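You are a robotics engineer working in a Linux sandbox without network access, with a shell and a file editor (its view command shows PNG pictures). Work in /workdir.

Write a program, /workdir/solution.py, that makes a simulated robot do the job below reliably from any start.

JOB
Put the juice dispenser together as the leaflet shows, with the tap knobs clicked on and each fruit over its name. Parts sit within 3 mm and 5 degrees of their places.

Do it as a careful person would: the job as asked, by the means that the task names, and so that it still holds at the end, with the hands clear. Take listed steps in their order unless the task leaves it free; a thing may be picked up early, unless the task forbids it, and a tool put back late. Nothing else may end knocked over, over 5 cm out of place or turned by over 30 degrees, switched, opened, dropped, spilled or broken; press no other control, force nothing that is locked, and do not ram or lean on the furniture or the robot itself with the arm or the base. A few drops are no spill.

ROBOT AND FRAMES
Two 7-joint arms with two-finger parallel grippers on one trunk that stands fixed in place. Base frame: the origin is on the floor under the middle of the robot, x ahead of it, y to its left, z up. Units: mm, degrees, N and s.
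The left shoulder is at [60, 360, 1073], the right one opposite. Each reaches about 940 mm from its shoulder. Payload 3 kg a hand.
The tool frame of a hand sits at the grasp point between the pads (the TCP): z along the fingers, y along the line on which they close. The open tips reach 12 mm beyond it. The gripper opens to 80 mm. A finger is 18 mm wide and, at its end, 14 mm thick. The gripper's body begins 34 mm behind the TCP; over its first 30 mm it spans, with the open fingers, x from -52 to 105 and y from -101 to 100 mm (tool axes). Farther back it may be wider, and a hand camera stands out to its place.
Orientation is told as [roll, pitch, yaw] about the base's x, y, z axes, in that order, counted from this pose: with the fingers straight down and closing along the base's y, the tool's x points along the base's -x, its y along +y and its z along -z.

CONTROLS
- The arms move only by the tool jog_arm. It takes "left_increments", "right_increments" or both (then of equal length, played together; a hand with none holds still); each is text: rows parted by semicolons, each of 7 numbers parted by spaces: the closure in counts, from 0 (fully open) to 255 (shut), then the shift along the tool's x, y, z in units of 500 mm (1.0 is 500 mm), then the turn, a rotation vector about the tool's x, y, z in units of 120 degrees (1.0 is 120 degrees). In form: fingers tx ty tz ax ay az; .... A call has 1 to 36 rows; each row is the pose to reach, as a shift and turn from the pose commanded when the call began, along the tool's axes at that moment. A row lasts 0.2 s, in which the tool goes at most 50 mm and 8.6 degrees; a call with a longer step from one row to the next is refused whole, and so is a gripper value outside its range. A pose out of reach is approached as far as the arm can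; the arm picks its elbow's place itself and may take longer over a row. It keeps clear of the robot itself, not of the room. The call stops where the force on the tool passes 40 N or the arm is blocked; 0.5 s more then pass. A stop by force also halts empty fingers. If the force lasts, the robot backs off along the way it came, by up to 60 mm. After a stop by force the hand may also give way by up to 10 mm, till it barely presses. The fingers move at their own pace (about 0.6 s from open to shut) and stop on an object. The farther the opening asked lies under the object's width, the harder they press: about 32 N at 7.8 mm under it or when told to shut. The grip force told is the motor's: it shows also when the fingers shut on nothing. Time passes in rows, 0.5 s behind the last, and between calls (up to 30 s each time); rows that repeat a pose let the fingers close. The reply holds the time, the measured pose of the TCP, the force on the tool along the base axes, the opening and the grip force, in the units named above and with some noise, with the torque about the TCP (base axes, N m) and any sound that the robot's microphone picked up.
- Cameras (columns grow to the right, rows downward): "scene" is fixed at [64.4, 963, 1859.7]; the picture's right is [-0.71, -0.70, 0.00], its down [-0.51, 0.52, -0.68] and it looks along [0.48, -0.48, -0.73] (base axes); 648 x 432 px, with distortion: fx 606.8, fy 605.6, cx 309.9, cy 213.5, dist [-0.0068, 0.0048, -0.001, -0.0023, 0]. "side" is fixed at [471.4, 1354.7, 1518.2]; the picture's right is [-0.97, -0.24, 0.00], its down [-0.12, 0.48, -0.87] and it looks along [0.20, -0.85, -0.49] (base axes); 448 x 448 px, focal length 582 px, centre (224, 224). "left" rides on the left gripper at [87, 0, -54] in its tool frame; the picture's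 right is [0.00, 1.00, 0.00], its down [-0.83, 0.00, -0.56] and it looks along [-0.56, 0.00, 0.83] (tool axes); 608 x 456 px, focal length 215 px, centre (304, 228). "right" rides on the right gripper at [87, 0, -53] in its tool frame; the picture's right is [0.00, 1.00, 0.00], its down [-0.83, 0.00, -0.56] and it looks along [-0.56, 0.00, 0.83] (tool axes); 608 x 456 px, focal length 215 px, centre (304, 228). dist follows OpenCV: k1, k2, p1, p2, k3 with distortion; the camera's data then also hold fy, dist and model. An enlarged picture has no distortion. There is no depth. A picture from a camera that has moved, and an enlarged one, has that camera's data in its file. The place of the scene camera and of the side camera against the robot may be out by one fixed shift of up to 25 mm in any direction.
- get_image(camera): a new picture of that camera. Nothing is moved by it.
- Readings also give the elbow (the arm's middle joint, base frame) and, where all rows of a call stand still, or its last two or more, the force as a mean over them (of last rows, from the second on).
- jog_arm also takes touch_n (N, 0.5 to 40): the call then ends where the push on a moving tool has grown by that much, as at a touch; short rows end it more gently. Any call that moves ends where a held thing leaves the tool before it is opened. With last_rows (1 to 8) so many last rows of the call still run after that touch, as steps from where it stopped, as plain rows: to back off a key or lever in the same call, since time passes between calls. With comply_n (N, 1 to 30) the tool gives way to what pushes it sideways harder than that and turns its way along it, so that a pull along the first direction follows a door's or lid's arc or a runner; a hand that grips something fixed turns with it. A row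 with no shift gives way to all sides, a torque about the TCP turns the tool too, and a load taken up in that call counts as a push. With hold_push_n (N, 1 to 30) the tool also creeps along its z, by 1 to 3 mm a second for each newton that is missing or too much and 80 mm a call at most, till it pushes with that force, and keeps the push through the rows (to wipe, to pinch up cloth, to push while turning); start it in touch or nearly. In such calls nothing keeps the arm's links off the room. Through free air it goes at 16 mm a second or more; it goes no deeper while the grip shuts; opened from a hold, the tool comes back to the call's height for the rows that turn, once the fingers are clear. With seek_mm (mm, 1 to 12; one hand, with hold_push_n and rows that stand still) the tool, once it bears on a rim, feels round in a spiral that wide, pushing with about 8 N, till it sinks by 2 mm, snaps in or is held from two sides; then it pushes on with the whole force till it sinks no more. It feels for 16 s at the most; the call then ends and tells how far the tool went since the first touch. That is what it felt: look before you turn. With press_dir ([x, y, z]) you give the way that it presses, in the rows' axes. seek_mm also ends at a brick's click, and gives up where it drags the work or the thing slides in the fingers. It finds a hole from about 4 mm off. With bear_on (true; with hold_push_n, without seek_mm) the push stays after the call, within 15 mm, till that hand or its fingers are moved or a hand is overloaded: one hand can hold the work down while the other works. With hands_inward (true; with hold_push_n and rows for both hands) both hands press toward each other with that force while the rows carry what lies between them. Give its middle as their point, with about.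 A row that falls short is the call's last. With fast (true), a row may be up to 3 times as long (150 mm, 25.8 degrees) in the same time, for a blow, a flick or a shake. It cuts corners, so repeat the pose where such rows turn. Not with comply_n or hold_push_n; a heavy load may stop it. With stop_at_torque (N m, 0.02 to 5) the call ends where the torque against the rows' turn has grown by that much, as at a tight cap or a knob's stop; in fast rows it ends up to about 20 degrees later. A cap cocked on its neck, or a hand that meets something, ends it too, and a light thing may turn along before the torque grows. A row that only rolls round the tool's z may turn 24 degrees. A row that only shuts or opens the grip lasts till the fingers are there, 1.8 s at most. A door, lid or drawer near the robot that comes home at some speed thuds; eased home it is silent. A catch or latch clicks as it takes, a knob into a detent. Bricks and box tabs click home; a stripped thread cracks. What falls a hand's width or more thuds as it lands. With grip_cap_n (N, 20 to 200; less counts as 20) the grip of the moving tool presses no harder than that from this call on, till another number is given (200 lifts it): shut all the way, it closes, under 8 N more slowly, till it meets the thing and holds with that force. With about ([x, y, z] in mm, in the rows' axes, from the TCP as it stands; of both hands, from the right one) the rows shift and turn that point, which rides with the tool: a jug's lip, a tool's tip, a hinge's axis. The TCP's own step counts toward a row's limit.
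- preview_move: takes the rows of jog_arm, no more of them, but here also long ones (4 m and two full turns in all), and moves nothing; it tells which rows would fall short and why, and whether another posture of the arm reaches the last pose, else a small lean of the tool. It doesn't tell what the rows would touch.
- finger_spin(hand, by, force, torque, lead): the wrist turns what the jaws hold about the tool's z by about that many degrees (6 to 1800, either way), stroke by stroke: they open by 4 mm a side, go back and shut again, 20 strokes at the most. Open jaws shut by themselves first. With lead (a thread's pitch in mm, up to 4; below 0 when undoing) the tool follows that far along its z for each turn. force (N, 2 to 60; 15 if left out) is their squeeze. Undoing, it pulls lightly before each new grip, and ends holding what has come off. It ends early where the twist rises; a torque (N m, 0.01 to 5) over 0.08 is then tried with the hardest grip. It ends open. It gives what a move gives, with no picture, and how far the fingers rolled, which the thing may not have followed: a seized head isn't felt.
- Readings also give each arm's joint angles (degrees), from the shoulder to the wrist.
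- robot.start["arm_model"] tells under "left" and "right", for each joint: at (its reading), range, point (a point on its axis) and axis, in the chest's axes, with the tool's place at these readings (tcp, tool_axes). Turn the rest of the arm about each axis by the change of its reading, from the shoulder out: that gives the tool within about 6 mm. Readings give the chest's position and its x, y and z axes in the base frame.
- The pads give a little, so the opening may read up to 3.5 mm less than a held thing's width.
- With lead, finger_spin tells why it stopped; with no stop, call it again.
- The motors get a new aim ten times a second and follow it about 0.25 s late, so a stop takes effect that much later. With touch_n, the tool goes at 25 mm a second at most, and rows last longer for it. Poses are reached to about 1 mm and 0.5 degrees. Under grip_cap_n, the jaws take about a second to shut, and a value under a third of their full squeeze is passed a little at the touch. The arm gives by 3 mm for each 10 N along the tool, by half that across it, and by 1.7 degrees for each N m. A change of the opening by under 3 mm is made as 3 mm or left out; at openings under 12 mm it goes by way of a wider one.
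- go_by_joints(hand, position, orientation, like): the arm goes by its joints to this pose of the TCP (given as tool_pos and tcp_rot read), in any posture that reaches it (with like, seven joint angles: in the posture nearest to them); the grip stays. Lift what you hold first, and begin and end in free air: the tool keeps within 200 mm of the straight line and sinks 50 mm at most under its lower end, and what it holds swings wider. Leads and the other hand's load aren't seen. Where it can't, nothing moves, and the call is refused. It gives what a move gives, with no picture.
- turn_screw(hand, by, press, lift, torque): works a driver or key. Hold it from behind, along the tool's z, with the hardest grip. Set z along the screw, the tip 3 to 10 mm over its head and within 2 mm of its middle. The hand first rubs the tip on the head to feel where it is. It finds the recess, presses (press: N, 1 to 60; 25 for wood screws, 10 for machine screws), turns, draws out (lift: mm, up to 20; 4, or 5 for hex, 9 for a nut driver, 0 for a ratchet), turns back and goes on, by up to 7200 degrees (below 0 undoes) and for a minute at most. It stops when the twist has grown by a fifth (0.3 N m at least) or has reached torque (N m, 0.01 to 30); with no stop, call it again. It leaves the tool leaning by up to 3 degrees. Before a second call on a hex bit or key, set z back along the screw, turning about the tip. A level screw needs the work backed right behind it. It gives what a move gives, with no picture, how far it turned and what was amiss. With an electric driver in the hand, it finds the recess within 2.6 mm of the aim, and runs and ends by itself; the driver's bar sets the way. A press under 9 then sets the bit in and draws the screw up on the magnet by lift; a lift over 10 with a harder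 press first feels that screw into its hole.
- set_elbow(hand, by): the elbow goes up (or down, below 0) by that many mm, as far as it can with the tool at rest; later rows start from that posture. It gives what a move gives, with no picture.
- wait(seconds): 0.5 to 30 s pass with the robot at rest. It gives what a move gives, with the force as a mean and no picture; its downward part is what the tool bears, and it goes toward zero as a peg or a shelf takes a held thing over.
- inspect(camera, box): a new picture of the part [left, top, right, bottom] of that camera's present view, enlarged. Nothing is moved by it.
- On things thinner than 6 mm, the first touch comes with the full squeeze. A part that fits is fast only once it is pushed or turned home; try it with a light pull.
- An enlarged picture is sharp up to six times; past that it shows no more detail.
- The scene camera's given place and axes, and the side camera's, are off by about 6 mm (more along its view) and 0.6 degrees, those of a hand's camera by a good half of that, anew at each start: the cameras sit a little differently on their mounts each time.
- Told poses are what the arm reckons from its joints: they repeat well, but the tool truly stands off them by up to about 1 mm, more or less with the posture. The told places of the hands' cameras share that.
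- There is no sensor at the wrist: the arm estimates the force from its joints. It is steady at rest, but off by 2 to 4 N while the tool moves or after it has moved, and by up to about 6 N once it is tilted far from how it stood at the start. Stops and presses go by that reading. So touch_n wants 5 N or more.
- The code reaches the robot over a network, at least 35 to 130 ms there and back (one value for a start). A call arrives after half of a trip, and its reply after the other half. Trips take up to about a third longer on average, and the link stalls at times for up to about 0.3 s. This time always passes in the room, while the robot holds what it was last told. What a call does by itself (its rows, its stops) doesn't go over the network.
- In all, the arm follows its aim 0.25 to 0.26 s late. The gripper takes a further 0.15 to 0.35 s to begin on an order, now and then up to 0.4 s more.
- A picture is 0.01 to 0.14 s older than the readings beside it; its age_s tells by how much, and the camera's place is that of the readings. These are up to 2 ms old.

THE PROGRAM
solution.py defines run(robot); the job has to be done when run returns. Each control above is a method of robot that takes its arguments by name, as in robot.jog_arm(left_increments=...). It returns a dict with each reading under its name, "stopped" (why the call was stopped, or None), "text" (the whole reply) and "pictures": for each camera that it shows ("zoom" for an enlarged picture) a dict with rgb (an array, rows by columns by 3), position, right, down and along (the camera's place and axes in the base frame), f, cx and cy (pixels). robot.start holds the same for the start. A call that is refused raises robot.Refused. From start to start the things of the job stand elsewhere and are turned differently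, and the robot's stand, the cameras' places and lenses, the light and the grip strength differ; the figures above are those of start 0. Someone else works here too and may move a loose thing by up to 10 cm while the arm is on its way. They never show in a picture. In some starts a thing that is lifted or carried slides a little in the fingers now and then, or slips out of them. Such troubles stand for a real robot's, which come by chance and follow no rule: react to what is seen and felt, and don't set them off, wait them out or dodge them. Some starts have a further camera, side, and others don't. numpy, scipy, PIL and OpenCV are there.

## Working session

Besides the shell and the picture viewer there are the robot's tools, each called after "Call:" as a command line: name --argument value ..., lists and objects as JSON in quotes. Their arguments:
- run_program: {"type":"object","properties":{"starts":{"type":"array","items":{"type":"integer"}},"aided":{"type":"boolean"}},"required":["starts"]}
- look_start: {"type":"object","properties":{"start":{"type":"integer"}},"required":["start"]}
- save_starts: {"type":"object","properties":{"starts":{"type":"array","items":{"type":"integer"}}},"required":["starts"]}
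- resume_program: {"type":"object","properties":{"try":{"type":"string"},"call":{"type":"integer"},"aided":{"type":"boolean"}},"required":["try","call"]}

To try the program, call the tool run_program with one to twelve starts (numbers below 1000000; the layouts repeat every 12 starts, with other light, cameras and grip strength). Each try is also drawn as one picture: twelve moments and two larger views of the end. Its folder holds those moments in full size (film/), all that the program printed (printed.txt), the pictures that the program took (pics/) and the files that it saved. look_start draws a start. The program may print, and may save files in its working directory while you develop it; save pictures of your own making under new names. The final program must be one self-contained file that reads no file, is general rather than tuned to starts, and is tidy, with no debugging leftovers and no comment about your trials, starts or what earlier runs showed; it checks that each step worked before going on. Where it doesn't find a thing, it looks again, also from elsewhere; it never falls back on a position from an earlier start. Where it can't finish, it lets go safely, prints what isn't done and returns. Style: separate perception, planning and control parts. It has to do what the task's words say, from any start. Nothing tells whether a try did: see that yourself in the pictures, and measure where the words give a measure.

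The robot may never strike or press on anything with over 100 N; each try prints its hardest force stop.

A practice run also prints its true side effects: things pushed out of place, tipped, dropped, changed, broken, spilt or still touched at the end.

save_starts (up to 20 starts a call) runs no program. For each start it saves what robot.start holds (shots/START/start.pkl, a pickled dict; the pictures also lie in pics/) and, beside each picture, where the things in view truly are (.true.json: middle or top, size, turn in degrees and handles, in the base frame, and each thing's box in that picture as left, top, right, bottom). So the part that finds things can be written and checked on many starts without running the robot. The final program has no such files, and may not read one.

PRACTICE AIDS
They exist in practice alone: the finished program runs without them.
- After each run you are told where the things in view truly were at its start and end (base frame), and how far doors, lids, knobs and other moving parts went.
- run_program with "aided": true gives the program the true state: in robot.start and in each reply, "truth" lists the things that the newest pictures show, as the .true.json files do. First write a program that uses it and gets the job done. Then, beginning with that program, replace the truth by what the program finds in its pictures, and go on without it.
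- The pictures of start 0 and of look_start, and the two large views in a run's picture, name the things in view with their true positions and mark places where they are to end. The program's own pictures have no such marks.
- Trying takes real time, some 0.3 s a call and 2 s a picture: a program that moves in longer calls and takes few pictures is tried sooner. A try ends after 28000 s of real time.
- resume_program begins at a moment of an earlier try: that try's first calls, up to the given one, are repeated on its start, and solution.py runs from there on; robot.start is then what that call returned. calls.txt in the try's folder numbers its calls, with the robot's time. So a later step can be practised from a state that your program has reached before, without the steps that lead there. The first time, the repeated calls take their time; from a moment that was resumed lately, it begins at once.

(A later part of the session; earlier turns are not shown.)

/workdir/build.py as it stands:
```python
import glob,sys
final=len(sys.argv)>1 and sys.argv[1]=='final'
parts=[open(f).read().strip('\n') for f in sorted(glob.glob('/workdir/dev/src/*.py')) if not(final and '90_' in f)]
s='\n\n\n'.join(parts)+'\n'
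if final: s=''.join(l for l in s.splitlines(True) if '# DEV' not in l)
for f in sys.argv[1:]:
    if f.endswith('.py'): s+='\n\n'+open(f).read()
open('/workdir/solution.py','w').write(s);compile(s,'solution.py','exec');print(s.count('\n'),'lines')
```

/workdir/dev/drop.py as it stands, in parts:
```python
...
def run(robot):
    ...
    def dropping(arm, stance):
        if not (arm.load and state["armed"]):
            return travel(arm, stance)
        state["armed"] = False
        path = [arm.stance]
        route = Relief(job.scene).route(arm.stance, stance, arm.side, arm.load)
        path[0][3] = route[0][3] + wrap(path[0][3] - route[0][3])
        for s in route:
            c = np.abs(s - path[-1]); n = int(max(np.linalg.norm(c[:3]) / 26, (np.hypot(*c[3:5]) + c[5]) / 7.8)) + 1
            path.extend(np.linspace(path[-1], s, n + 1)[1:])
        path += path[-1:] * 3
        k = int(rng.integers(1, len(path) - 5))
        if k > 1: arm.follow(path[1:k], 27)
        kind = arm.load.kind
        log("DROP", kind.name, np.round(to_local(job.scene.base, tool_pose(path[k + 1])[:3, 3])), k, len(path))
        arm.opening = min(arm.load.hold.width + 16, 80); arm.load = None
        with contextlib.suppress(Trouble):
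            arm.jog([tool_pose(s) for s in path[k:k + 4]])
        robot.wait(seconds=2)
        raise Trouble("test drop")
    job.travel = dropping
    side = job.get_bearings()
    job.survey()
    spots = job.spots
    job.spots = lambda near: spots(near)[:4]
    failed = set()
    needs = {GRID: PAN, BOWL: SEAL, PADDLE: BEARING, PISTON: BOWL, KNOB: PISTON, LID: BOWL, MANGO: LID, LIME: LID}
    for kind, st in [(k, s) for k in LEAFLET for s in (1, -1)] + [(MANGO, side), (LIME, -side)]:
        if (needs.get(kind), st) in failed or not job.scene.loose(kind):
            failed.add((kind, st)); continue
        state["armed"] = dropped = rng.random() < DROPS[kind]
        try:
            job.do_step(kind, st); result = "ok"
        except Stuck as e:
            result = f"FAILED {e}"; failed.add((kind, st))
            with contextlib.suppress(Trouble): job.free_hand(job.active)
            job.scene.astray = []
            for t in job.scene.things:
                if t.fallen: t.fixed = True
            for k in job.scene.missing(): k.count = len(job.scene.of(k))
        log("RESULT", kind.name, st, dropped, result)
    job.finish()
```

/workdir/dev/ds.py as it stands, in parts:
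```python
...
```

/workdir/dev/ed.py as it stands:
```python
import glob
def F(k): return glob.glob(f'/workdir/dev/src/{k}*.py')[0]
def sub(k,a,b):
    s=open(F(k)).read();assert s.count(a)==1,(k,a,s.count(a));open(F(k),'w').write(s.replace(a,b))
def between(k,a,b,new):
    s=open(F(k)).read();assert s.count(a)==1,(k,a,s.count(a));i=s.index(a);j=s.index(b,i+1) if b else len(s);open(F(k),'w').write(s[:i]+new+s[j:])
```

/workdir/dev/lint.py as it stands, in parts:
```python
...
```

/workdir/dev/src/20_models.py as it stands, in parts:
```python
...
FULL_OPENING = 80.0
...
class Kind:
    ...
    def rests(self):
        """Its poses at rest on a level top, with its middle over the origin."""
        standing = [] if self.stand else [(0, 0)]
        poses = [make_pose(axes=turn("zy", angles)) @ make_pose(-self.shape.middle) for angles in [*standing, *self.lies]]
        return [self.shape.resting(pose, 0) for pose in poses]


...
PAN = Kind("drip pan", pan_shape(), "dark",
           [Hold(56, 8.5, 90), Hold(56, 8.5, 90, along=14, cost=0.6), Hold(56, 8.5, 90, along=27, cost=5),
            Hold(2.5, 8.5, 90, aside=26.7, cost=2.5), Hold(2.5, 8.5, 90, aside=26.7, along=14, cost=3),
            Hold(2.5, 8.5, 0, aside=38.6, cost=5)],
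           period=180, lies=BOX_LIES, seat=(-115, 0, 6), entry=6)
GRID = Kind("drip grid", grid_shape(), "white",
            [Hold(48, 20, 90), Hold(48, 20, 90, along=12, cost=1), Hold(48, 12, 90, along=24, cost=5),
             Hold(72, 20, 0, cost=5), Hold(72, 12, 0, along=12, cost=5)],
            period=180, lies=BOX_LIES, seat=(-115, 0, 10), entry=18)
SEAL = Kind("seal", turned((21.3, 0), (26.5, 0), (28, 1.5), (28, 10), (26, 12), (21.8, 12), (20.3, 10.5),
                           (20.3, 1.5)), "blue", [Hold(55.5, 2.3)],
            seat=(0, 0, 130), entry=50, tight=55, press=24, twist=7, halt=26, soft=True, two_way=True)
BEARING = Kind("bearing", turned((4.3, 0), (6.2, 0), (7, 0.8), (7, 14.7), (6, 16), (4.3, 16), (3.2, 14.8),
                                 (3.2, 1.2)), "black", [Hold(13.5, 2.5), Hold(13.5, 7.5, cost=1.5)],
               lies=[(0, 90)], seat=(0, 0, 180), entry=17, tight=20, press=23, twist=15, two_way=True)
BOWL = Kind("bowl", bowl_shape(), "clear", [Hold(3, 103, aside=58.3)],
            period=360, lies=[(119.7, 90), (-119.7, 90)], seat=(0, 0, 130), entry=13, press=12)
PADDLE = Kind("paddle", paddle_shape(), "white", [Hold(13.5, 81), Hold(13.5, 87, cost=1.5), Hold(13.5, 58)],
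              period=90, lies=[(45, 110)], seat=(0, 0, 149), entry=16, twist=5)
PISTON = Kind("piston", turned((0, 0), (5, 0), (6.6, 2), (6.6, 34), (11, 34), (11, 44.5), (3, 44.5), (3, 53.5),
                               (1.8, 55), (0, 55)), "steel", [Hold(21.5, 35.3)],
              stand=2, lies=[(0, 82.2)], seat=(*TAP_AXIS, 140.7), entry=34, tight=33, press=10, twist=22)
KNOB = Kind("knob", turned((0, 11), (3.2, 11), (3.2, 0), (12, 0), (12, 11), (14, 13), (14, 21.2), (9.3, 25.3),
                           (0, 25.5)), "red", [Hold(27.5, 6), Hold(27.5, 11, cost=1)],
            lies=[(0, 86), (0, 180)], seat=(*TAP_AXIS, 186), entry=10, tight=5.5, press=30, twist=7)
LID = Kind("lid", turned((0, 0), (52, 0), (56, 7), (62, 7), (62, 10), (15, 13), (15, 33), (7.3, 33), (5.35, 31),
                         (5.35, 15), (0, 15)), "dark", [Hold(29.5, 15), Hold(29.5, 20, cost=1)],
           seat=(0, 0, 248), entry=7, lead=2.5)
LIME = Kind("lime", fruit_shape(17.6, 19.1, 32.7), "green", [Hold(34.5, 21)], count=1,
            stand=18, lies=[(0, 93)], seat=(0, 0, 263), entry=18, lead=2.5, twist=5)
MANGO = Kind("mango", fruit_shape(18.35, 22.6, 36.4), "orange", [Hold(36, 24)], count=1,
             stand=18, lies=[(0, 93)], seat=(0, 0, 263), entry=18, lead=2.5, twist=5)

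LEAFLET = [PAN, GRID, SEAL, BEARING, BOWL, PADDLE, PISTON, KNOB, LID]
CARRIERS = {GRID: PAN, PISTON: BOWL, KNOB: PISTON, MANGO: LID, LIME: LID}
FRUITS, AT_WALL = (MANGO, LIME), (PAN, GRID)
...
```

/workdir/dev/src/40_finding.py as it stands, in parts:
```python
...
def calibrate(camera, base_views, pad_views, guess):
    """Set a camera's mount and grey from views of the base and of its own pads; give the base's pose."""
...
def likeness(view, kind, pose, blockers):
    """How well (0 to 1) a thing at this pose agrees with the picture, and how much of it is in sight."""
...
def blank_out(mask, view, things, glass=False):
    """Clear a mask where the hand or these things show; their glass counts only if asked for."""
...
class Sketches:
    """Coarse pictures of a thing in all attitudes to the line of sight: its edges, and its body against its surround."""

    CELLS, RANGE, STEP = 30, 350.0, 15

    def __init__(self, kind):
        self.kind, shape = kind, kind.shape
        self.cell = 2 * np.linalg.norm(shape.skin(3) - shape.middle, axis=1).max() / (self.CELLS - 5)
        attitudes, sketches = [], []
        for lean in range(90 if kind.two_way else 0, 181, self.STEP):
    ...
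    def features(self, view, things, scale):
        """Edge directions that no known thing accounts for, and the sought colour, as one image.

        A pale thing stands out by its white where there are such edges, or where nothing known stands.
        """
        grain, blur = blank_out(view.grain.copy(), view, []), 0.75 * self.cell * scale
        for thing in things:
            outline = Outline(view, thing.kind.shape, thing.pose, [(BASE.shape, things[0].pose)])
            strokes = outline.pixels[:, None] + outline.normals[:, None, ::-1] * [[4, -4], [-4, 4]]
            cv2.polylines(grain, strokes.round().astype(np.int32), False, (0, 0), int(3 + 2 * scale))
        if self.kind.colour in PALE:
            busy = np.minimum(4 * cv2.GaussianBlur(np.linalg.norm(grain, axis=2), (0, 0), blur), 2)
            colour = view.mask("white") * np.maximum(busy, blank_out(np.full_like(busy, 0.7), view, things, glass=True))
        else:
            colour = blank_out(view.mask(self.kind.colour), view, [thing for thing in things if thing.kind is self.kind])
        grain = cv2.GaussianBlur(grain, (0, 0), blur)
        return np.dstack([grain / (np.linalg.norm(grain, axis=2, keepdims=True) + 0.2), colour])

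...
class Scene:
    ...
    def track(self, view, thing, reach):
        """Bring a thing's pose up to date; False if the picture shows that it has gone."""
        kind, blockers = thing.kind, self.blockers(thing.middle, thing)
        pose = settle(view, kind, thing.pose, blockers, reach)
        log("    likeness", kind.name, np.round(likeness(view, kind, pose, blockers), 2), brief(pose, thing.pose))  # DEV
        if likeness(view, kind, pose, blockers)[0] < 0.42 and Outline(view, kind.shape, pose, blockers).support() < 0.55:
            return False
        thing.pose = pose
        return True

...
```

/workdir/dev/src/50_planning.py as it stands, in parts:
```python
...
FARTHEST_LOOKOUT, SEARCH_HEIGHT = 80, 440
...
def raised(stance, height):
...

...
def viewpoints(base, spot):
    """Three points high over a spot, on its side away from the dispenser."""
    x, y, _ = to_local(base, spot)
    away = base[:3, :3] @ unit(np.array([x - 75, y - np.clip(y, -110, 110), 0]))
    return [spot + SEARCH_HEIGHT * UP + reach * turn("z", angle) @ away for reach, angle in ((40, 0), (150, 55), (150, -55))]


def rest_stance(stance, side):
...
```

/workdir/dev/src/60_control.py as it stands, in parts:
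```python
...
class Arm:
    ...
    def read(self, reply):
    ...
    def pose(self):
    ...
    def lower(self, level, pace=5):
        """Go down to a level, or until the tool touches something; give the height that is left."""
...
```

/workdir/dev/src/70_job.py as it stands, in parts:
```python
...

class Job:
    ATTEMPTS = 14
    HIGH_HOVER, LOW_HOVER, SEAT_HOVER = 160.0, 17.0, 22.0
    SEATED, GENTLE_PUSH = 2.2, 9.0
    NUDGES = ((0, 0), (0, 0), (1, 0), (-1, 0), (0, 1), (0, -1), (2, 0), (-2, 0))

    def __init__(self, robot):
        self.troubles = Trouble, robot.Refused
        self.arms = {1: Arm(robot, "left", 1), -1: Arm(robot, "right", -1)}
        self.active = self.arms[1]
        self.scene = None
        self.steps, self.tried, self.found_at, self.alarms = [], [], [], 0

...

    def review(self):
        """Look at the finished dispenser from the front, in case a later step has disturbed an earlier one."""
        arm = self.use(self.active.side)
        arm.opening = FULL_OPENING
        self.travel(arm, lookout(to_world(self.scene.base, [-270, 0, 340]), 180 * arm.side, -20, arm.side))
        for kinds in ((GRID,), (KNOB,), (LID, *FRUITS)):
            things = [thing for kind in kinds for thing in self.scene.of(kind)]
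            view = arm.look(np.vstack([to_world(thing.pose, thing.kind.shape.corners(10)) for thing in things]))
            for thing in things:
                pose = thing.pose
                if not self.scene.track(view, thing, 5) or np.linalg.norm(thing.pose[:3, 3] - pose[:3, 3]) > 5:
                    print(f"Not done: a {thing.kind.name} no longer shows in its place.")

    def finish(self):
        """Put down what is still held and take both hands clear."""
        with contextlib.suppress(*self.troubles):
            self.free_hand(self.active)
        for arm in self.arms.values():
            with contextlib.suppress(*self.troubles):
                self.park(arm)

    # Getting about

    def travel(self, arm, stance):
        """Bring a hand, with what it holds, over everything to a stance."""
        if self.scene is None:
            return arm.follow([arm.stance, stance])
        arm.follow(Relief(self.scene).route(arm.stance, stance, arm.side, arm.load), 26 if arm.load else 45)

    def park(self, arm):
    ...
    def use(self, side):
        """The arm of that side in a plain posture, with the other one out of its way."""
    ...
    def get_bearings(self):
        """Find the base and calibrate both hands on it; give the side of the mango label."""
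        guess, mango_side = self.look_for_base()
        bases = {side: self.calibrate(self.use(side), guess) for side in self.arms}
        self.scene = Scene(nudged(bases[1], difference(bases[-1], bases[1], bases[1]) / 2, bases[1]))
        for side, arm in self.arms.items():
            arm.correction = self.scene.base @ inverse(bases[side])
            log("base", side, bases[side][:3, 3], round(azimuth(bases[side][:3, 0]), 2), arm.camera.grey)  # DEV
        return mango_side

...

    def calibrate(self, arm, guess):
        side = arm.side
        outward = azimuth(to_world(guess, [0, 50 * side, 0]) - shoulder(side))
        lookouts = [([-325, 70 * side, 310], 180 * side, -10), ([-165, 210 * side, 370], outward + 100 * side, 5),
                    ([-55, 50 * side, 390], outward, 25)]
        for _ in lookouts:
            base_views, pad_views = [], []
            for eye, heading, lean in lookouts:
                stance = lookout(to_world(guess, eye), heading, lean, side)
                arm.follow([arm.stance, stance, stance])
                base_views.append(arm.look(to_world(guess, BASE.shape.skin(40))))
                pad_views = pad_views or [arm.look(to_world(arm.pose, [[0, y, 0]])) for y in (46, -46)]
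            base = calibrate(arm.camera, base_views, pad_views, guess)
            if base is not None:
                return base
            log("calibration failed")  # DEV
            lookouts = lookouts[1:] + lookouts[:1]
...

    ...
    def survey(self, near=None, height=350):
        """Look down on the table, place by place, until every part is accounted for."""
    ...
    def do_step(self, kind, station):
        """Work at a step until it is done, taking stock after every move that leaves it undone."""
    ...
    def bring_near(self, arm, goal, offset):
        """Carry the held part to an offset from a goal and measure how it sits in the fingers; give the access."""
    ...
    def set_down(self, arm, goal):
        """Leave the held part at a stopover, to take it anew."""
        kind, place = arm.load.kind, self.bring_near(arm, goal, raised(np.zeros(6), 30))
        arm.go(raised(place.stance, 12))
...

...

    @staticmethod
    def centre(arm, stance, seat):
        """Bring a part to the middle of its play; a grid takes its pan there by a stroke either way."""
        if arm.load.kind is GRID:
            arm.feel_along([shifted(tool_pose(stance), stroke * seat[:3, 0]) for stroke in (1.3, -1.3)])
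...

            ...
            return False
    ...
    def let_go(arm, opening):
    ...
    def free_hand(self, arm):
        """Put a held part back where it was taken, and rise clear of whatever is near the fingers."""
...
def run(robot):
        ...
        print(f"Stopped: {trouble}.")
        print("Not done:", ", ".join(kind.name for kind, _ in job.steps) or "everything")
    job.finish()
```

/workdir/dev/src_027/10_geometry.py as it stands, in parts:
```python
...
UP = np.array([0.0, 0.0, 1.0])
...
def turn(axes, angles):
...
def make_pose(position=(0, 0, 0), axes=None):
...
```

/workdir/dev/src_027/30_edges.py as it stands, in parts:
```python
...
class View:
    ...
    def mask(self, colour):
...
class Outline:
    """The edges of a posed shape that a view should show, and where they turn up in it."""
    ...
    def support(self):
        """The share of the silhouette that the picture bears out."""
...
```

```bash
cd /workdir; cat > /tmp/e.py <<'E'
exec(open('/workdir/dev/ed.py').read())
sub('20','''        standing = [] if self.stand else [(0, 0)]
        poses = [make_pose(axes=turn("zy", angles)) @ make_pose(-self.shape.middle) for angles in [*standing, *self.lies]]
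''','''        attitudes = self.lies if self.stand else [(0, 0), *self.lies]
        poses = [make_pose(axes=turn("zy", angles)) @ make_pose(-self.shape.middle) for angles in attitudes]
''')
sub('20','''LEAFLET = [PAN, GRID, SEAL, BEARING, BOWL, PADDLE, PISTON, KNOB, LID]
''','''# The leaflet's steps: a part and its side, which is 1 for the mango's and -1 for the lime's.
PAIRS = [PAN, GRID, SEAL, BEARING, BOWL, PADDLE, PISTON, KNOB, LID]
LEAFLET = [*itertools.product(PAIRS, (1, -1)), (MANGO, 1), (LIME, -1)]

''')
sub('40','"""Coarse pictures of a thing in all attitudes to the line of sight: its edges, and its body against its surround."""','"""Coarse pictures of a thing in all attitudes to the eye: its edges, and its body against its surround."""')
sub('40','''            colour = blank_out(view.mask(self.kind.colour), view, [thing for thing in things if thing.kind is self.kind])
''','''            twins = [thing for thing in things if thing.kind is self.kind]
            colour = blank_out(view.mask(self.kind.colour), view, twins)
''')
sub('40','''        if likeness(view, kind, pose, blockers)[0] < 0.42 and Outline(view, kind.shape, pose, blockers).support() < 0.55:
''','''        support = Outline(view, kind.shape, pose, blockers).support()
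        if support < 0.55 and likeness(view, kind, pose, blockers)[0] < 0.42:
''')
sub('50','''    return [spot + SEARCH_HEIGHT * UP + reach * turn("z", angle) @ away for reach, angle in ((40, 0), (150, 55), (150, -55))]
''','''    return [spot + SEARCH_HEIGHT * UP + reach * turn("z", angle) @ away
            for reach, angle in ((40, 0), (150, 55), (150, -55))]
''')
sub('70','''class Job:
''','''class Job:
    """Works through the leaflet, one part and one hand at a time, and checks each step by feel and by sight."""

''')
between('70','        self.steps, self.tried, self.found_at, self.alarms = [], [], [], 0','    def review','''        self.steps = list(LEAFLET)
        self.tried, self.found_at, self.alarms = [], [], 0

    def run(self):
        mango_side = self.get_bearings()
        self.survey()
        while self.steps:
            kind, side = self.steps[0]
            self.do_step(kind, side * mango_side)
            self.steps.pop(0)
        self.review()

''')
between('70','    def finish(self):','    # Getting about','''    def finish(self):
        """Put down what is still held, where it was taken or else straight below, and take both hands clear."""
        with contextlib.suppress(*self.troubles):
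            self.free_hand(self.active)
        if self.active.load:
            with contextlib.suppress(*self.troubles):
                self.active.lower(self.scene.table, 15)
                self.let_go(self.active, FULL_OPENING)
        for arm in self.arms.values():
            with contextlib.suppress(*self.troubles):
                self.park(arm)

''')
sub('70','''    def calibrate(self, arm, guess):
''','''    @staticmethod
    def sight_base(arm, guess):
        """Calibrate a hand's camera by looking at the base from three sides; give the base's pose."""
''')
sub('70','self.calibrate(self.use(side), guess)','self.sight_base(self.use(side), guess)')
sub('70','kind, place = arm.load.kind, self.bring_near(arm, goal, raised(np.zeros(6), 30))','place = self.bring_near(arm, goal, raised(np.zeros(6), 30))')
sub('70','''or "everything")
    job.finish()''','''or "the last look at the dispenser")
    finally:
        job.finish()''')
E
python3 /tmp/e.py; sed -i 's/in LEAFLET/in PAIRS/' dev/*.py; sed -i 's/if not (arm.load and state\["armed"\]):/if not (arm.load and state["armed"] and arm.load.kind is state["kind"]):/; s/state\["armed"\] = dropped = /state["kind"] = kind; state["armed"] = dropped = /; s/job.scene.astray = \[\]/job.scene.astray = []; job.scene.unseen = []/' dev/drop.py; sed -i '1s/.*/DROPS = {PAN: .2, GRID: .2, SEAL: .5, BEARING: .6, BOWL: .4, PADDLE: .6, PISTON: .6, KNOB: .7, LID: .5, MANGO: 1, LIME: 1}/' dev/drop.py; python3 build.py final; python3 dev/lint.py; python3 build.py dev/drop.py
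```

```text
2280 lines
long function calibrate 33
unused local outline {'eye'}
unused local outline {'eye'}
2430 lines
```

Call:
run_program --starts '[0,1,2,3,4,6,7,10]' --aided true

```text
start 0: the program ran to its end; ended at 2242 s after 1274 calls; force stops 0; side effects: none; picture: runs/030_start0/film.png
truly, at the start (base frame, mm): drip pan middle [611.0, 303.0, 751.0], turned -87.0 degrees; drip grid middle [597.0, 377.0, 754.0], turned -91.0 degrees; bowl seal middle [592.0, 452.0, 746.0], turned -98.0 degrees; paddle bearing middle [697.0, 594.0, 748.0], turned -63.0 degrees; dispenser bowl middle [826.0, 340.0, 802.0], turned -90.0 degrees; stirring paddle middle [705.0, 503.0, 790.0], turned -95.0 degrees; bowl lid middle [843.0, 516.0, 756.0], turned -74.0 degrees; tap piston middle [713.0, 405.0, 769.0], turned -90.0 degrees; mango topper middle [757.0, -205.0, 787.0], turned -90.0 degrees; drip pan middle [625.0, -101.0, 751.0], turned -108.0 degrees; drip grid middle [635.0, -201.0, 754.0], turned -76.0 degrees; bowl seal middle [645.0, -277.0, 746.0], turned -91.0 degrees; paddle bearing middle [640.0, -384.0, 748.0], turned -67.0 degrees; dispenser bowl middle [826.0, -140.0, 802.0], turned -90.0 degrees; stirring paddle middle [727.0, -309.0, 790.0], turned -94.0 degrees; bowl lid middle [852.0, -312.0, 756.0], turned -90.0 degrees
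truly, at the end (base frame, mm): drip pan middle [659.0, 171.0, 757.0], turned -90.0 degrees; drip grid middle [660.0, 172.0, 764.0], turned -90.0 degrees; bowl seal middle [775.0, 172.0, 876.0], turned -132.0 degrees; paddle bearing middle [775.0, 172.0, 928.0], turned 0.0 degrees; dispenser bowl middle [891.0, 436.0, 788.0], turned 116.0 degrees; stirring paddle middle [775.0, 171.0, 939.0], turned -180.0 degrees; bowl lid middle [774.0, 172.0, 1004.0], turned -97.0 degrees; tap piston middle [680.0, 171.0, 909.0], turned -101.0 degrees; mango topper middle [775.0, 172.0, 1032.0], turned 142.0 degrees; drip pan middle [659.0, 28.0, 757.0], turned -90.0 degrees; drip grid middle [659.0, 28.0, 764.0], turned -90.0 degrees; bowl seal middle [775.0, 27.0, 876.0], turned -149.0 degrees; dispenser bowl middle [750.0, 172.0, 932.0], turned -89.0 degrees; stirring paddle middle [775.0, 28.0, 939.0], turned 5.0 degrees; bowl lid middle [852.0, -312.0, 756.0], turned -90.0 degrees; tap piston middle [713.0, -205.0, 769.0], turned -90.0 degrees
seal: test drop
seal: it is no longer where it was
seal: test drop
seal: it slipped out of the fingers
bearing: test drop
bearing: test drop
bowl: test drop
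paddle: test drop
paddle: test drop
knob: test drop
lid: test drop
mango: test drop

start 1: the program ran to its end; ended at 1467 s after 864 calls; force stops 0; side effects: twin knob mango on the floor; twin topper mango on the floor; picture: runs/030_start1/film.png
truly, at the start (base frame, mm): drip pan middle [635.0, 198.0, 751.0], turned -77.0 degrees; drip grid middle [619.0, 294.0, 754.0], turned -95.0 degrees; bowl seal middle [595.0, 380.0, 746.0], turned -91.0 degrees; paddle bearing middle [666.0, 347.0, 748.0], turned -111.0 degrees; dispenser bowl middle [826.0, 240.0, 802.0], turned -90.0 degrees; stirring paddle middle [729.0, 399.0, 790.0], turned -85.0 degrees; bowl lid middle [855.0, 407.0, 756.0], turned -89.0 degrees; tap piston middle [713.0, 305.0, 769.0], turned -90.0 degrees; mango topper middle [757.0, -305.0, 787.0], turned -90.0 degrees; drip pan middle [626.0, -194.0, 751.0], turned -113.0 degrees; drip grid middle [634.0, -292.0, 754.0], turned -78.0 degrees; bowl seal middle [652.0, -393.0, 746.0], turned -106.0 degrees; paddle bearing middle [594.0, -412.0, 748.0], turned -89.0 degrees; dispenser bowl middle [826.0, -240.0, 802.0], turned -90.0 degrees; stirring paddle middle [783.0, -391.0, 790.0], turned -70.0 degrees; bowl lid middle [927.0, -396.0, 756.0], turned -86.0 degrees
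truly, at the end (base frame, mm): drip pan middle [660.0, 72.0, 757.0], turned -89.0 degrees; drip grid middle [660.0, 72.0, 764.0], turned -89.0 degrees; bowl seal middle [775.0, 71.0, 876.0], turned -89.0 degrees; paddle bearing middle [775.0, 71.0, 928.0], turned -110.0 degrees; dispenser bowl middle [750.0, 72.0, 932.0], turned -90.0 degrees; stirring paddle middle [775.0, 71.0, 939.0], turned -90.0 degrees; bowl lid middle [775.0, 72.0, 1004.0], turned -104.0 degrees; tap piston middle [680.0, 72.0, 909.0], turned -89.0 degrees; mango topper middle [427.0, 47.0, 16.0], turned 162.0 degrees; drip pan middle [659.0, -73.0, 757.0], turned -90.0 degrees; drip grid middle [659.0, -72.0, 764.0], turned -90.0 degrees; bowl seal middle [775.0, -72.0, 876.0], turned -50.0 degrees; dispenser bowl middle [806.0, -257.0, 788.0], turned 23.0 degrees; stirring paddle middle [775.0, -72.0, 939.0], turned -94.0 degrees; bowl lid middle [927.0, -396.0, 756.0], turned -86.0 degrees; tap piston middle [713.0, -305.0, 769.0], turned -90.0 degrees
seal: it is no longer where it was
seal: test drop
bearing: test drop
bowl: test drop
paddle: test drop
knob: test drop
mango: test drop

start 2: the program ran to its end; ended at 1691 s after 975 calls; force stops 0; side effects: none; picture: runs/030_start2/film.png
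truly, at the start (base frame, mm): drip pan middle [626.0, 209.0, 751.0], turned -59.0 degrees; drip grid middle [606.0, 297.0, 754.0], turned -89.0 degrees; bowl seal middle [592.0, 389.0, 746.0], turned -78.0 degrees; paddle bearing middle [658.0, 463.0, 748.0], turned -78.0 degrees; dispenser bowl middle [826.0, 240.0, 802.0], turned -90.0 degrees; stirring paddle middle [702.0, 396.0, 790.0], turned -93.0 degrees; bowl lid middle [848.0, 424.0, 756.0], turned -101.0 degrees; tap piston middle [713.0, 305.0, 769.0], turned -90.0 degrees; mango topper middle [757.0, -305.0, 787.0], turned -90.0 degrees; drip pan middle [630.0, -202.0, 751.0], turned -92.0 degrees; drip grid middle [629.0, -284.0, 754.0], turned -74.0 degrees; bowl seal middle [638.0, -380.0, 746.0], turned -99.0 degrees; paddle bearing middle [571.0, -360.0, 748.0], turned -121.0 degrees; dispenser bowl middle [826.0, -240.0, 802.0], turned -90.0 degrees; stirring paddle middle [733.0, -419.0, 790.0], turned -99.0 degrees; bowl lid middle [891.0, -397.0, 756.0], turned -103.0 degrees
truly, at the end (base frame, mm): drip pan middle [659.0, 71.0, 757.0], turned -90.0 degrees; drip grid middle [658.0, 71.0, 764.0], turned -90.0 degrees; bowl seal middle [775.0, 71.0, 876.0], turned -82.0 degrees; paddle bearing middle [775.0, 72.0, 928.0], turned -55.0 degrees; dispenser bowl middle [813.0, 304.0, 788.0], turned -179.0 degrees; stirring paddle middle [774.0, 72.0, 939.0], turned -94.0 degrees; bowl lid middle [774.0, 71.0, 1004.0], turned -70.0 degrees; tap piston middle [691.0, 123.0, 761.0], turned -50.0 degrees; mango topper middle [764.0, -9.0, 891.0], turned -4.0 degrees; drip pan middle [659.0, -72.0, 757.0], turned -90.0 degrees; drip grid middle [659.0, -71.0, 764.0], turned -90.0 degrees;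 bowl seal middle [775.0, -72.0, 876.0], turned -95.0 degrees; dispenser bowl middle [751.0, 71.0, 932.0], turned -90.0 degrees; stirring paddle middle [776.0, -72.0, 939.0], turned -84.0 degrees; bowl lid middle [891.0, -397.0, 756.0], turned -103.0 degrees; tap piston middle [680.0, 71.0, 909.0], turned -82.0 degrees
seal: test drop
bowl: test drop
piston: test drop
knob: test drop
knob: it does not show in its place
knob: the right arm does not reach there
knob: the right arm does not reach there
knob: the left arm does not reach there
knob: the left arm does not reach there
knob: it sits too badly in the fingers
mango: test drop

start 3: the program ran to its end; ended at 3067 s after 1789 calls; force stops 1, the hardest at 40 N; side effects: twin piston mango on the floor; picture: runs/030_start3/film.png
truly, at the start (base frame, mm): drip pan middle [603.0, 318.0, 751.0], turned -83.0 degrees; drip grid middle [628.0, 399.0, 754.0], turned -88.0 degrees; bowl seal middle [600.0, 489.0, 746.0], turned -95.0 degrees; paddle bearing middle [612.0, 595.0, 748.0], turned -61.0 degrees; dispenser bowl middle [826.0, 340.0, 802.0], turned -90.0 degrees; stirring paddle middle [705.0, 519.0, 790.0], turned -84.0 degrees; bowl lid middle [842.0, 521.0, 756.0], turned -93.0 degrees; tap piston middle [713.0, 405.0, 769.0], turned -90.0 degrees; mango topper middle [757.0, -205.0, 787.0], turned -90.0 degrees; drip pan middle [623.0, -100.0, 751.0], turned -80.0 degrees; drip grid middle [613.0, -207.0, 754.0], turned -83.0 degrees; bowl seal middle [600.0, -290.0, 746.0], turned -81.0 degrees; paddle bearing middle [637.0, -372.0, 748.0], turned -126.0 degrees; dispenser bowl middle [826.0, -140.0, 802.0], turned -90.0 degrees; stirring paddle middle [704.0, -290.0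, 790.0], turned -93.0 degrees; bowl lid middle [861.0, -317.0, 756.0], turned -105.0 degrees
truly, at the end (base frame, mm): drip pan middle [661.0, 172.0, 757.0], turned -91.0 degrees; drip grid middle [660.0, 171.0, 764.0], turned -91.0 degrees; bowl seal middle [775.0, 171.0, 876.0], turned -91.0 degrees; paddle bearing middle [775.0, 171.0, 928.0], turned -90.0 degrees; dispenser bowl middle [751.0, 171.0, 932.0], turned -92.0 degrees; stirring paddle middle [775.0, 171.0, 939.0], turned -90.0 degrees; bowl lid middle [776.0, 170.0, 1004.0], turned -132.0 degrees; tap piston middle [259.0, 213.0, 10.0], turned 66.0 degrees; mango topper middle [777.0, 169.0, 1032.0], turned -149.0 degrees; drip pan middle [659.0, 27.0, 757.0], turned -90.0 degrees; drip grid middle [659.0, 28.0, 764.0], turned -90.0 degrees; bowl seal middle [775.0, 28.0, 876.0], turned -65.0 degrees; dispenser bowl middle [752.0, 28.0, 932.0], turned -91.0 degrees; stirring paddle middle [775.0, 27.0, 939.0], turned 90.0 degrees; bowl lid middle [775.0, 27.0, 1004.0], turned -177.0 degrees; tap piston middle [681.0, 29.0, 909.0], turned -64.0 degrees
seal: things have been moved
seal: test drop
seal: it does not show between the fingers
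seal: it is no longer where it was
seal: test drop
bearing: test drop
bearing: test drop
bowl: test drop
paddle: test drop
paddle: the left arm does not reach there
paddle: test drop
paddle: the fingers did not close on it
paddle: the fingers did not close on it
paddle: the fingers did not close on it
piston: test drop
piston: test drop
mango: test drop
lime: test drop
lime: it does not go in
lime: the fingers met something on their way

start 4: the program ran to its end; ended at 1671 s after 921 calls; force stops 0; side effects: none; picture: runs/030_start4/film.png
truly, at the start (base frame, mm): drip pan middle [610.0, 217.0, 751.0], turned -109.0 degrees; drip grid middle [637.0, 304.0, 754.0], turned -96.0 degrees; bowl seal middle [615.0, 380.0, 746.0], turned -89.0 degrees; paddle bearing middle [744.0, 507.0, 748.0], turned -95.0 degrees; dispenser bowl middle [826.0, 240.0, 802.0], turned -90.0 degrees; stirring paddle middle [705.0, 439.0, 790.0], turned -85.0 degrees; bowl lid middle [854.0, 398.0, 756.0], turned -92.0 degrees; tap piston middle [713.0, 305.0, 769.0], turned -90.0 degrees; mango topper middle [757.0, -305.0, 787.0], turned -90.0 degrees; drip pan middle [611.0, -213.0, 751.0], turned -82.0 degrees; drip grid middle [626.0, -310.0, 754.0], turned -92.0 degrees; bowl seal middle [611.0, -397.0, 746.0], turned -84.0 degrees; paddle bearing middle [598.0, -472.0, 748.0], turned -119.0 degrees; dispenser bowl middle [826.0, -240.0, 802.0], turned -90.0 degrees; stirring paddle middle [710.0, -397.0, 790.0], turned -86.0 degrees; bowl lid middle [850.0, -422.0, 756.0], turned -76.0 degrees
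truly, at the end (base frame, mm): drip pan middle [659.0, 72.0, 757.0], turned -90.0 degrees; drip grid middle [659.0, 73.0, 764.0], turned -90.0 degrees; bowl seal middle [775.0, 72.0, 876.0], turned -90.0 degrees; paddle bearing middle [775.0, 72.0, 928.0], turned -33.0 degrees; dispenser bowl middle [964.0, 228.0, 788.0], turned 115.0 degrees; stirring paddle middle [775.0, 72.0, 939.0], turned 90.0 degrees; bowl lid middle [771.0, 526.0, 756.0], turned 124.0 degrees; tap piston middle [679.0, 71.0, 908.0], turned -90.0 degrees; mango topper middle [757.0, -305.0, 787.0], turned -90.0 degrees; drip pan middle [661.0, -72.0, 757.0], turned -90.0 degrees; drip grid middle [661.0, -72.0, 764.0], turned -90.0 degrees; bowl seal middle [775.0, -72.0, 876.0], turned -73.0 degrees; paddle bearing middle [775.0, -72.0, 928.0], turned -127.0 degrees; dispenser bowl middle [750.0, 72.0, 932.0], turned -89.0 degrees; stirring paddle middle [775.0, -71.0, 939.0], turned -90.0 degrees; bowl lid middle [850.0, -422.0, 756.0], turned -76.0 degrees
seal: test drop
bearing: test drop
bowl: test drop
paddle: test drop
paddle: the left arm does not reach there
lid: test drop

start 6: the program ran to its end; ended at 2661 s after 1596 calls; force stops 0; side effects: twin paddle mango on the floor; picture: runs/030_start6/film.png
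truly, at the start (base frame, mm): drip pan middle [612.0, 320.0, 751.0], turned -89.0 degrees; drip grid middle [626.0, 403.0, 754.0], turned -73.0 degrees; bowl seal middle [593.0, 502.0, 746.0], turned -87.0 degrees; paddle bearing middle [688.0, 558.0, 748.0], turned -112.0 degrees; dispenser bowl middle [826.0, 340.0, 802.0], turned -90.0 degrees; stirring paddle middle [716.0, 492.0, 790.0], turned -91.0 degrees; bowl lid middle [881.0, 494.0, 756.0], turned -73.0 degrees; tap piston middle [713.0, 405.0, 769.0], turned -90.0 degrees; mango topper middle [757.0, -205.0, 787.0], turned -90.0 degrees; drip pan middle [612.0, -103.0, 751.0], turned -109.0 degrees; drip grid middle [640.0, -188.0, 754.0], turned -94.0 degrees; bowl seal middle [607.0, -275.0, 746.0], turned -70.0 degrees; paddle bearing middle [655.0, -405.0, 748.0], turned -100.0 degrees; dispenser bowl middle [826.0, -140.0, 802.0], turned -90.0 degrees; stirring paddle middle [732.0, -318.0, 790.0], turned -80.0 degrees; bowl lid middle [911.0, -326.0, 756.0], turned -118.0 degrees
truly, at the end (base frame, mm): 
seal: test drop
seal: it slipped out of the fingers
bearing: test drop
bearing: test drop
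bowl: it slipped out of the fingers
paddle: test drop
piston: test drop
piston: it does not show in its place
piston: it does not show in its place
piston: it does not show in its place
lid: test drop
mango: test drop

start 7: the program ran to its end; ended at 1876 s after 1119 calls; force stops 3, the hardest at 46 N; side effects: none; picture: runs/030_start7/film.png
truly, at the start (base frame, mm): drip pan middle [619.0, 396.0, 751.0], turned -88.0 degrees; drip grid middle [633.0, 470.0, 754.0], turned -89.0 degrees; bowl seal middle [616.0, 547.0, 746.0], turned -107.0 degrees; paddle bearing middle [741.0, 707.0, 748.0], turned -122.0 degrees; dispenser bowl middle [826.0, 440.0, 802.0], turned -90.0 degrees; stirring paddle middle [712.0, 614.0, 790.0], turned -104.0 degrees; bowl lid middle [901.0, 613.0, 756.0], turned -94.0 degrees; tap piston middle [713.0, 505.0, 769.0], turned -90.0 degrees; mango topper middle [757.0, -105.0, 787.0], turned -90.0 degrees; drip pan middle [633.0, -9.0, 751.0], turned -90.0 degrees; drip grid middle [625.0, -81.0, 754.0], turned -88.0 degrees; bowl seal middle [611.0, -183.0, 746.0], turned -88.0 degrees; paddle bearing middle [598.0, -253.0, 748.0], turned -58.0 degrees; dispenser bowl middle [826.0, -40.0, 802.0], turned -90.0 degrees; stirring paddle middle [709.0, -203.0, 790.0], turned -72.0 degrees; bowl lid middle [877.0, -210.0, 756.0], turned -58.0 degrees
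truly, at the end (base frame, mm): drip pan middle [662.0, 271.0, 757.0], turned -90.0 degrees; drip grid middle [663.0, 271.0, 764.0], turned -90.0 degrees; bowl seal middle [775.0, 272.0, 876.0], turned -117.0 degrees; paddle bearing middle [775.0, 128.0, 928.0], turned -132.0 degrees; dispenser bowl middle [551.0, 376.0, 788.0], turned -73.0 degrees; stirring paddle middle [775.0, 272.0, 939.0], turned -95.0 degrees; bowl lid middle [901.0, 613.0, 756.0], turned -94.0 degrees; tap piston middle [713.0, 505.0, 769.0], turned -90.0 degrees; mango topper middle [758.0, -105.0, 787.0], turned -88.0 degrees; drip pan middle [660.0, 127.0, 757.0], turned -90.0 degrees; drip grid middle [660.0, 128.0, 764.0], turned -90.0 degrees; bowl seal middle [775.0, 128.0, 876.0], turned -60.0 degrees; paddle bearing middle [775.0, 272.0, 928.0], turned -3.0 degrees; dispenser bowl middle [751.0, 129.0, 932.0], turned -90.0 degrees; stirring paddle middle [775.0, 128.0, 939.0], turned 90.0 degrees; bowl lid middle [775.0, 128.0, 1004.0], turned -28.0 degrees
seal: test drop
bearing: test drop
bearing: test drop
bowl: test drop
bowl: test drop
paddle: test drop
knob: test drop
lid: test drop
lime: test drop
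lime: the left arm was stopped on its way
lime: the left arm was stopped on its way
lime: the left arm does not reach there
lime: the left arm does not reach there
lime: the left arm does not reach there
lime: the left arm does not reach there
lime: the left arm was stopped on its way

start 10: the program ran to its end; ended at 1972 s after 1244 calls; force stops 0; side effects: twin knob lime on the floor; picture: runs/030_start10/film.png
truly, at the start (base frame, mm): drip pan middle [635.0, 192.0, 751.0], turned -93.0 degrees; drip grid middle [631.0, 269.0, 754.0], turned -88.0 degrees; bowl seal middle [611.0, 355.0, 746.0], turned -92.0 degrees; paddle bearing middle [574.0, 436.0, 748.0], turned -58.0 degrees; dispenser bowl middle [826.0, 240.0, 802.0], turned -90.0 degrees; stirring paddle middle [704.0, 432.0, 790.0], turned -85.0 degrees; bowl lid middle [873.0, 413.0, 756.0], turned -101.0 degrees; tap piston middle [713.0, 305.0, 769.0], turned -90.0 degrees; mango topper middle [757.0, -305.0, 787.0], turned -90.0 degrees; drip pan middle [633.0, -229.0, 751.0], turned -90.0 degrees; drip grid middle [637.0, -312.0, 754.0], turned -90.0 degrees; bowl seal middle [597.0, -392.0, 746.0], turned -84.0 degrees; paddle bearing middle [674.0, -366.0, 748.0], turned -121.0 degrees; dispenser bowl middle [826.0, -240.0, 802.0], turned -90.0 degrees; stirring paddle middle [714.0, -441.0, 790.0], turned -84.0 degrees; bowl lid middle [844.0, -431.0, 756.0], turned -94.0 degrees
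truly, at the end (base frame, mm): drip pan middle [659.0, 71.0, 757.0], turned -90.0 degrees; drip grid middle [658.0, 70.0, 764.0], turned -90.0 degrees; bowl seal middle [775.0, 72.0, 876.0], turned 73.0 degrees; paddle bearing middle [775.0, 72.0, 928.0], turned -47.0 degrees; dispenser bowl middle [750.0, 72.0, 932.0], turned -90.0 degrees; stirring paddle middle [775.0, 72.0, 939.0], turned -90.0 degrees; bowl lid middle [774.0, 72.0, 1004.0], turned -115.0 degrees; tap piston middle [690.0, 108.0, 773.0], turned -74.0 degrees; mango topper middle [774.0, 72.0, 1032.0], turned 19.0 degrees; drip pan middle [660.0, -71.0, 757.0], turned -90.0 degrees; drip grid middle [660.0, -71.0, 764.0], turned -90.0 degrees; bowl seal middle [775.0, -72.0, 876.0], turned -44.0 degrees; paddle bearing middle [775.0, -72.0, 929.0], turned -132.0 degrees; dispenser bowl middle [750.0, -71.0, 932.0], turned -89.0 degrees; stirring paddle middle [775.0, -71.0, 940.0], turned 0.0 degrees; bowl lid middle [775.0, -71.0, 1004.0], turned -62.0 degrees
drip pan: test drop
drip grid: test drop
seal: test drop
seal: it is no longer where it was
bearing: test drop
bowl: test drop
piston: test drop
piston: the fingers did not close on it
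knob: test drop
lid: test drop
mango: test drop
lime: test drop
```

```bash
cd /workdir && python3 build.py final && python3 dev/lint.py; wc -l solution.py; ls; ls dev dev/src
```

```text
2280 lines
long function calibrate 33
unused local outline {'eye'}
unused local outline {'eye'}
2280 solution.py
build.py
dev
lg.sh
mont.py
pics
runs
shots
showtrue.py
sl.sh
solution.py
start0
dev:
ba.py
ba1.py
ba2.py
ba3.py
c1.py
c2.py
c3.py
c4.py
c5.py
c6.py
cal.pkl
dr.py
dr2.py
drop.py
ds.py
dv.py
e1.py
e2.py
e3.py
e4.py
e5.py
e6.py
e7.py
e8.py
e9.py
ed.py
ends.py
f1.py
f2.py
f3.py
g1.py
ih.py
ix.py
layouts.pkl
ld.py
lint.py
mountsC.pkl
mountsR.pkl
mv.py
p1.py
p2.py
p3.py
p4.py
rect.py
res.py
rv.py
sm.py
src
src_022
src_024
src_027
t1.py
t2.py
t3.py
t4.py
t5.py
t6.py
t7.py
tr.py
xlib.py

dev/src:
10_geometry.py
20_models.py
30_edges.py
40_finding.py
50_planning.py
60_control.py
70_job.py
90_dev.py
```

```bash
cd /workdir && python3 dev/ds.py 030 | cut -c1-220 | head -200
```

```text
030_start0
   417 seal 1 ok | [-112 242 136] #35 F:seal 0.92 t0/0 !is no longer F:seal 0.86 t0/0 g g 
   671 seal -1 ok | [-75 -246 128] #58 F:seal 0.88 t0/0 g !slipped out of F:seal 0.76 t2/0 g F:seal 0.97 t1/0 g g 
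   1181 bowl -1 FAILED no hand can |  
   clean: ['bearing t87/90,t91/90', 'bearing t1/0', 'bowl t88/90', 'paddle t98/97,t112/111,t0/0', 'paddle t111/111,t111/111', 'knob t178,t82', 'lid t14/14', 'mango t97/100,t96/98']
030_start1
   352 seal 1 ok | !is no longer F:seal 0.93 t0/0 g g 
   918 bowl -1 FAILED no hand can | [36 -215 330] #102 F:bowl 0.52 t88/90 
   1325 knob 1 FAILED the knob is | [-80 128 227] #222 
   1453 mango 1 FAILED the mango i | [-5 1 318] #244 
   clean: ['seal t2/0', 'bearing t0/0', 'paddle t1/0']
030_start10
   698 seal -1 ok | !is no longer F:seal 0.94 t0/0 g g 
   1303 piston 1 FAILED the piston  | [-93 95 239] #159 
   1412 piston -1 ok | g !fingers did not F:piston 0.83 t0 g 
   1508 knob -1 FAILED the knob is | [-86 -108 232] #273 
   clean: ['drip pan t8/9', 'drip grid t0/0', 'seal t0/180', 'bearing t0/0', 'bowl t0/0', 'lid t0/0', 'mango t82/90,t88/90', 'lime t156,t83']
030_start2
   899 bowl -1 FAILED no hand can |  
   1581 knob 1 ok | [-73 182 186] #213 F:knob 0.97 t14 g !does not show F:knob 0.76 t41 !right arm does !right arm does !left arm does !left arm does ...
   1676 mango 1 FAILED no hand can | [-6 -23 314] #267 F:mango 0.86 t113/114 
   clean: ['seal t1/0', 'bowl t88/90', 'piston t69/68']
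030_start3
   536 seal 1 ok | [-143 329 84] #52 F:seal 0.88 t0/0 g !does not show F:seal 0.88 t0/0 g g 
   1471 paddle 1 ok | [-44 281 180] #175 F:paddle 0.7 t111/111 g F:paddle 0.73 t112/111 !left arm does g F:paddle 0.81 t0/0 g 
   1986 paddle -1 ok | [-56 -321 189] #226 F:paddle 0.73 t98/97 g !fingers did not F:lid 0.85 t0/0 F:paddle 0.73 t111/111 g !fingers did not F:paddle 0.77 t111/111 ...
   2177 piston 1 FAILED the piston  | [-82 177 182] #322 
   3054 lime -1 ok | [-14 176 324] #554 F:lime 0.94 t14/0 g !does not go F:lime 0.84 t154 !fingers met something g F:lime 0.87 t126 g ...
   clean: ['seal t1/175', 'bearing t91/90', 'bearing t0/0', 'bowl t0/0', 'piston t80,t83', 'mango t8/0']
030_start4
   963 bowl -1 FAILED no hand can |  
   1258 paddle 1 ok | [-44 294 198] #151 F:paddle 0.66 t111/111 g !left arm does F:paddle 0.71 t111/111 g F:paddle 0.77 t0/0 g 
   1647 lid 1 FAILED the lid is  | [10 119 306] #206 
   clean: ['seal t0/0', 'bearing t1/0,t0', 'bowl t88/90']
030_start6
   544 seal -1 FAILED the bowl is | g !slipped out of 
   1065 bowl 1 ok | g !slipped out of F:bowl 0.88 t0/0 g 
   1389 paddle 1 FAILED the paddle  | [-9 118 366] #218 
   2326 piston 1 FAILED the piston  | [-83 165 197] #328 F:piston 0.67 t81/0 g F:piston 0.66 t82 g !does not show F:piston 0.76 t83 g F:piston 0.54 t82 ...
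   clean: ['seal t0,t5/174', 'bearing t0/0', 'bearing t0/0,t0/0', 'lid t0/0', 'mango t88/0,t89']
030_start7
   1059 bowl 1 FAILED the bowl is | [-81 190 222] #162 
   1872 lime -1 FAILED the lime wo | [-9 116 301] #328 F:knob 0.74 t0 F:lime 0.63 t81 !left arm was !left arm was !left arm does !left arm does !left arm does !left arm does ...
   clean: ['seal t0/0', 'bearing t0/0', 'bearing t1/0', 'bowl t0/0', 'paddle t79/78,t0/0', 'knob t179,t83', 'lid t0/0']
```

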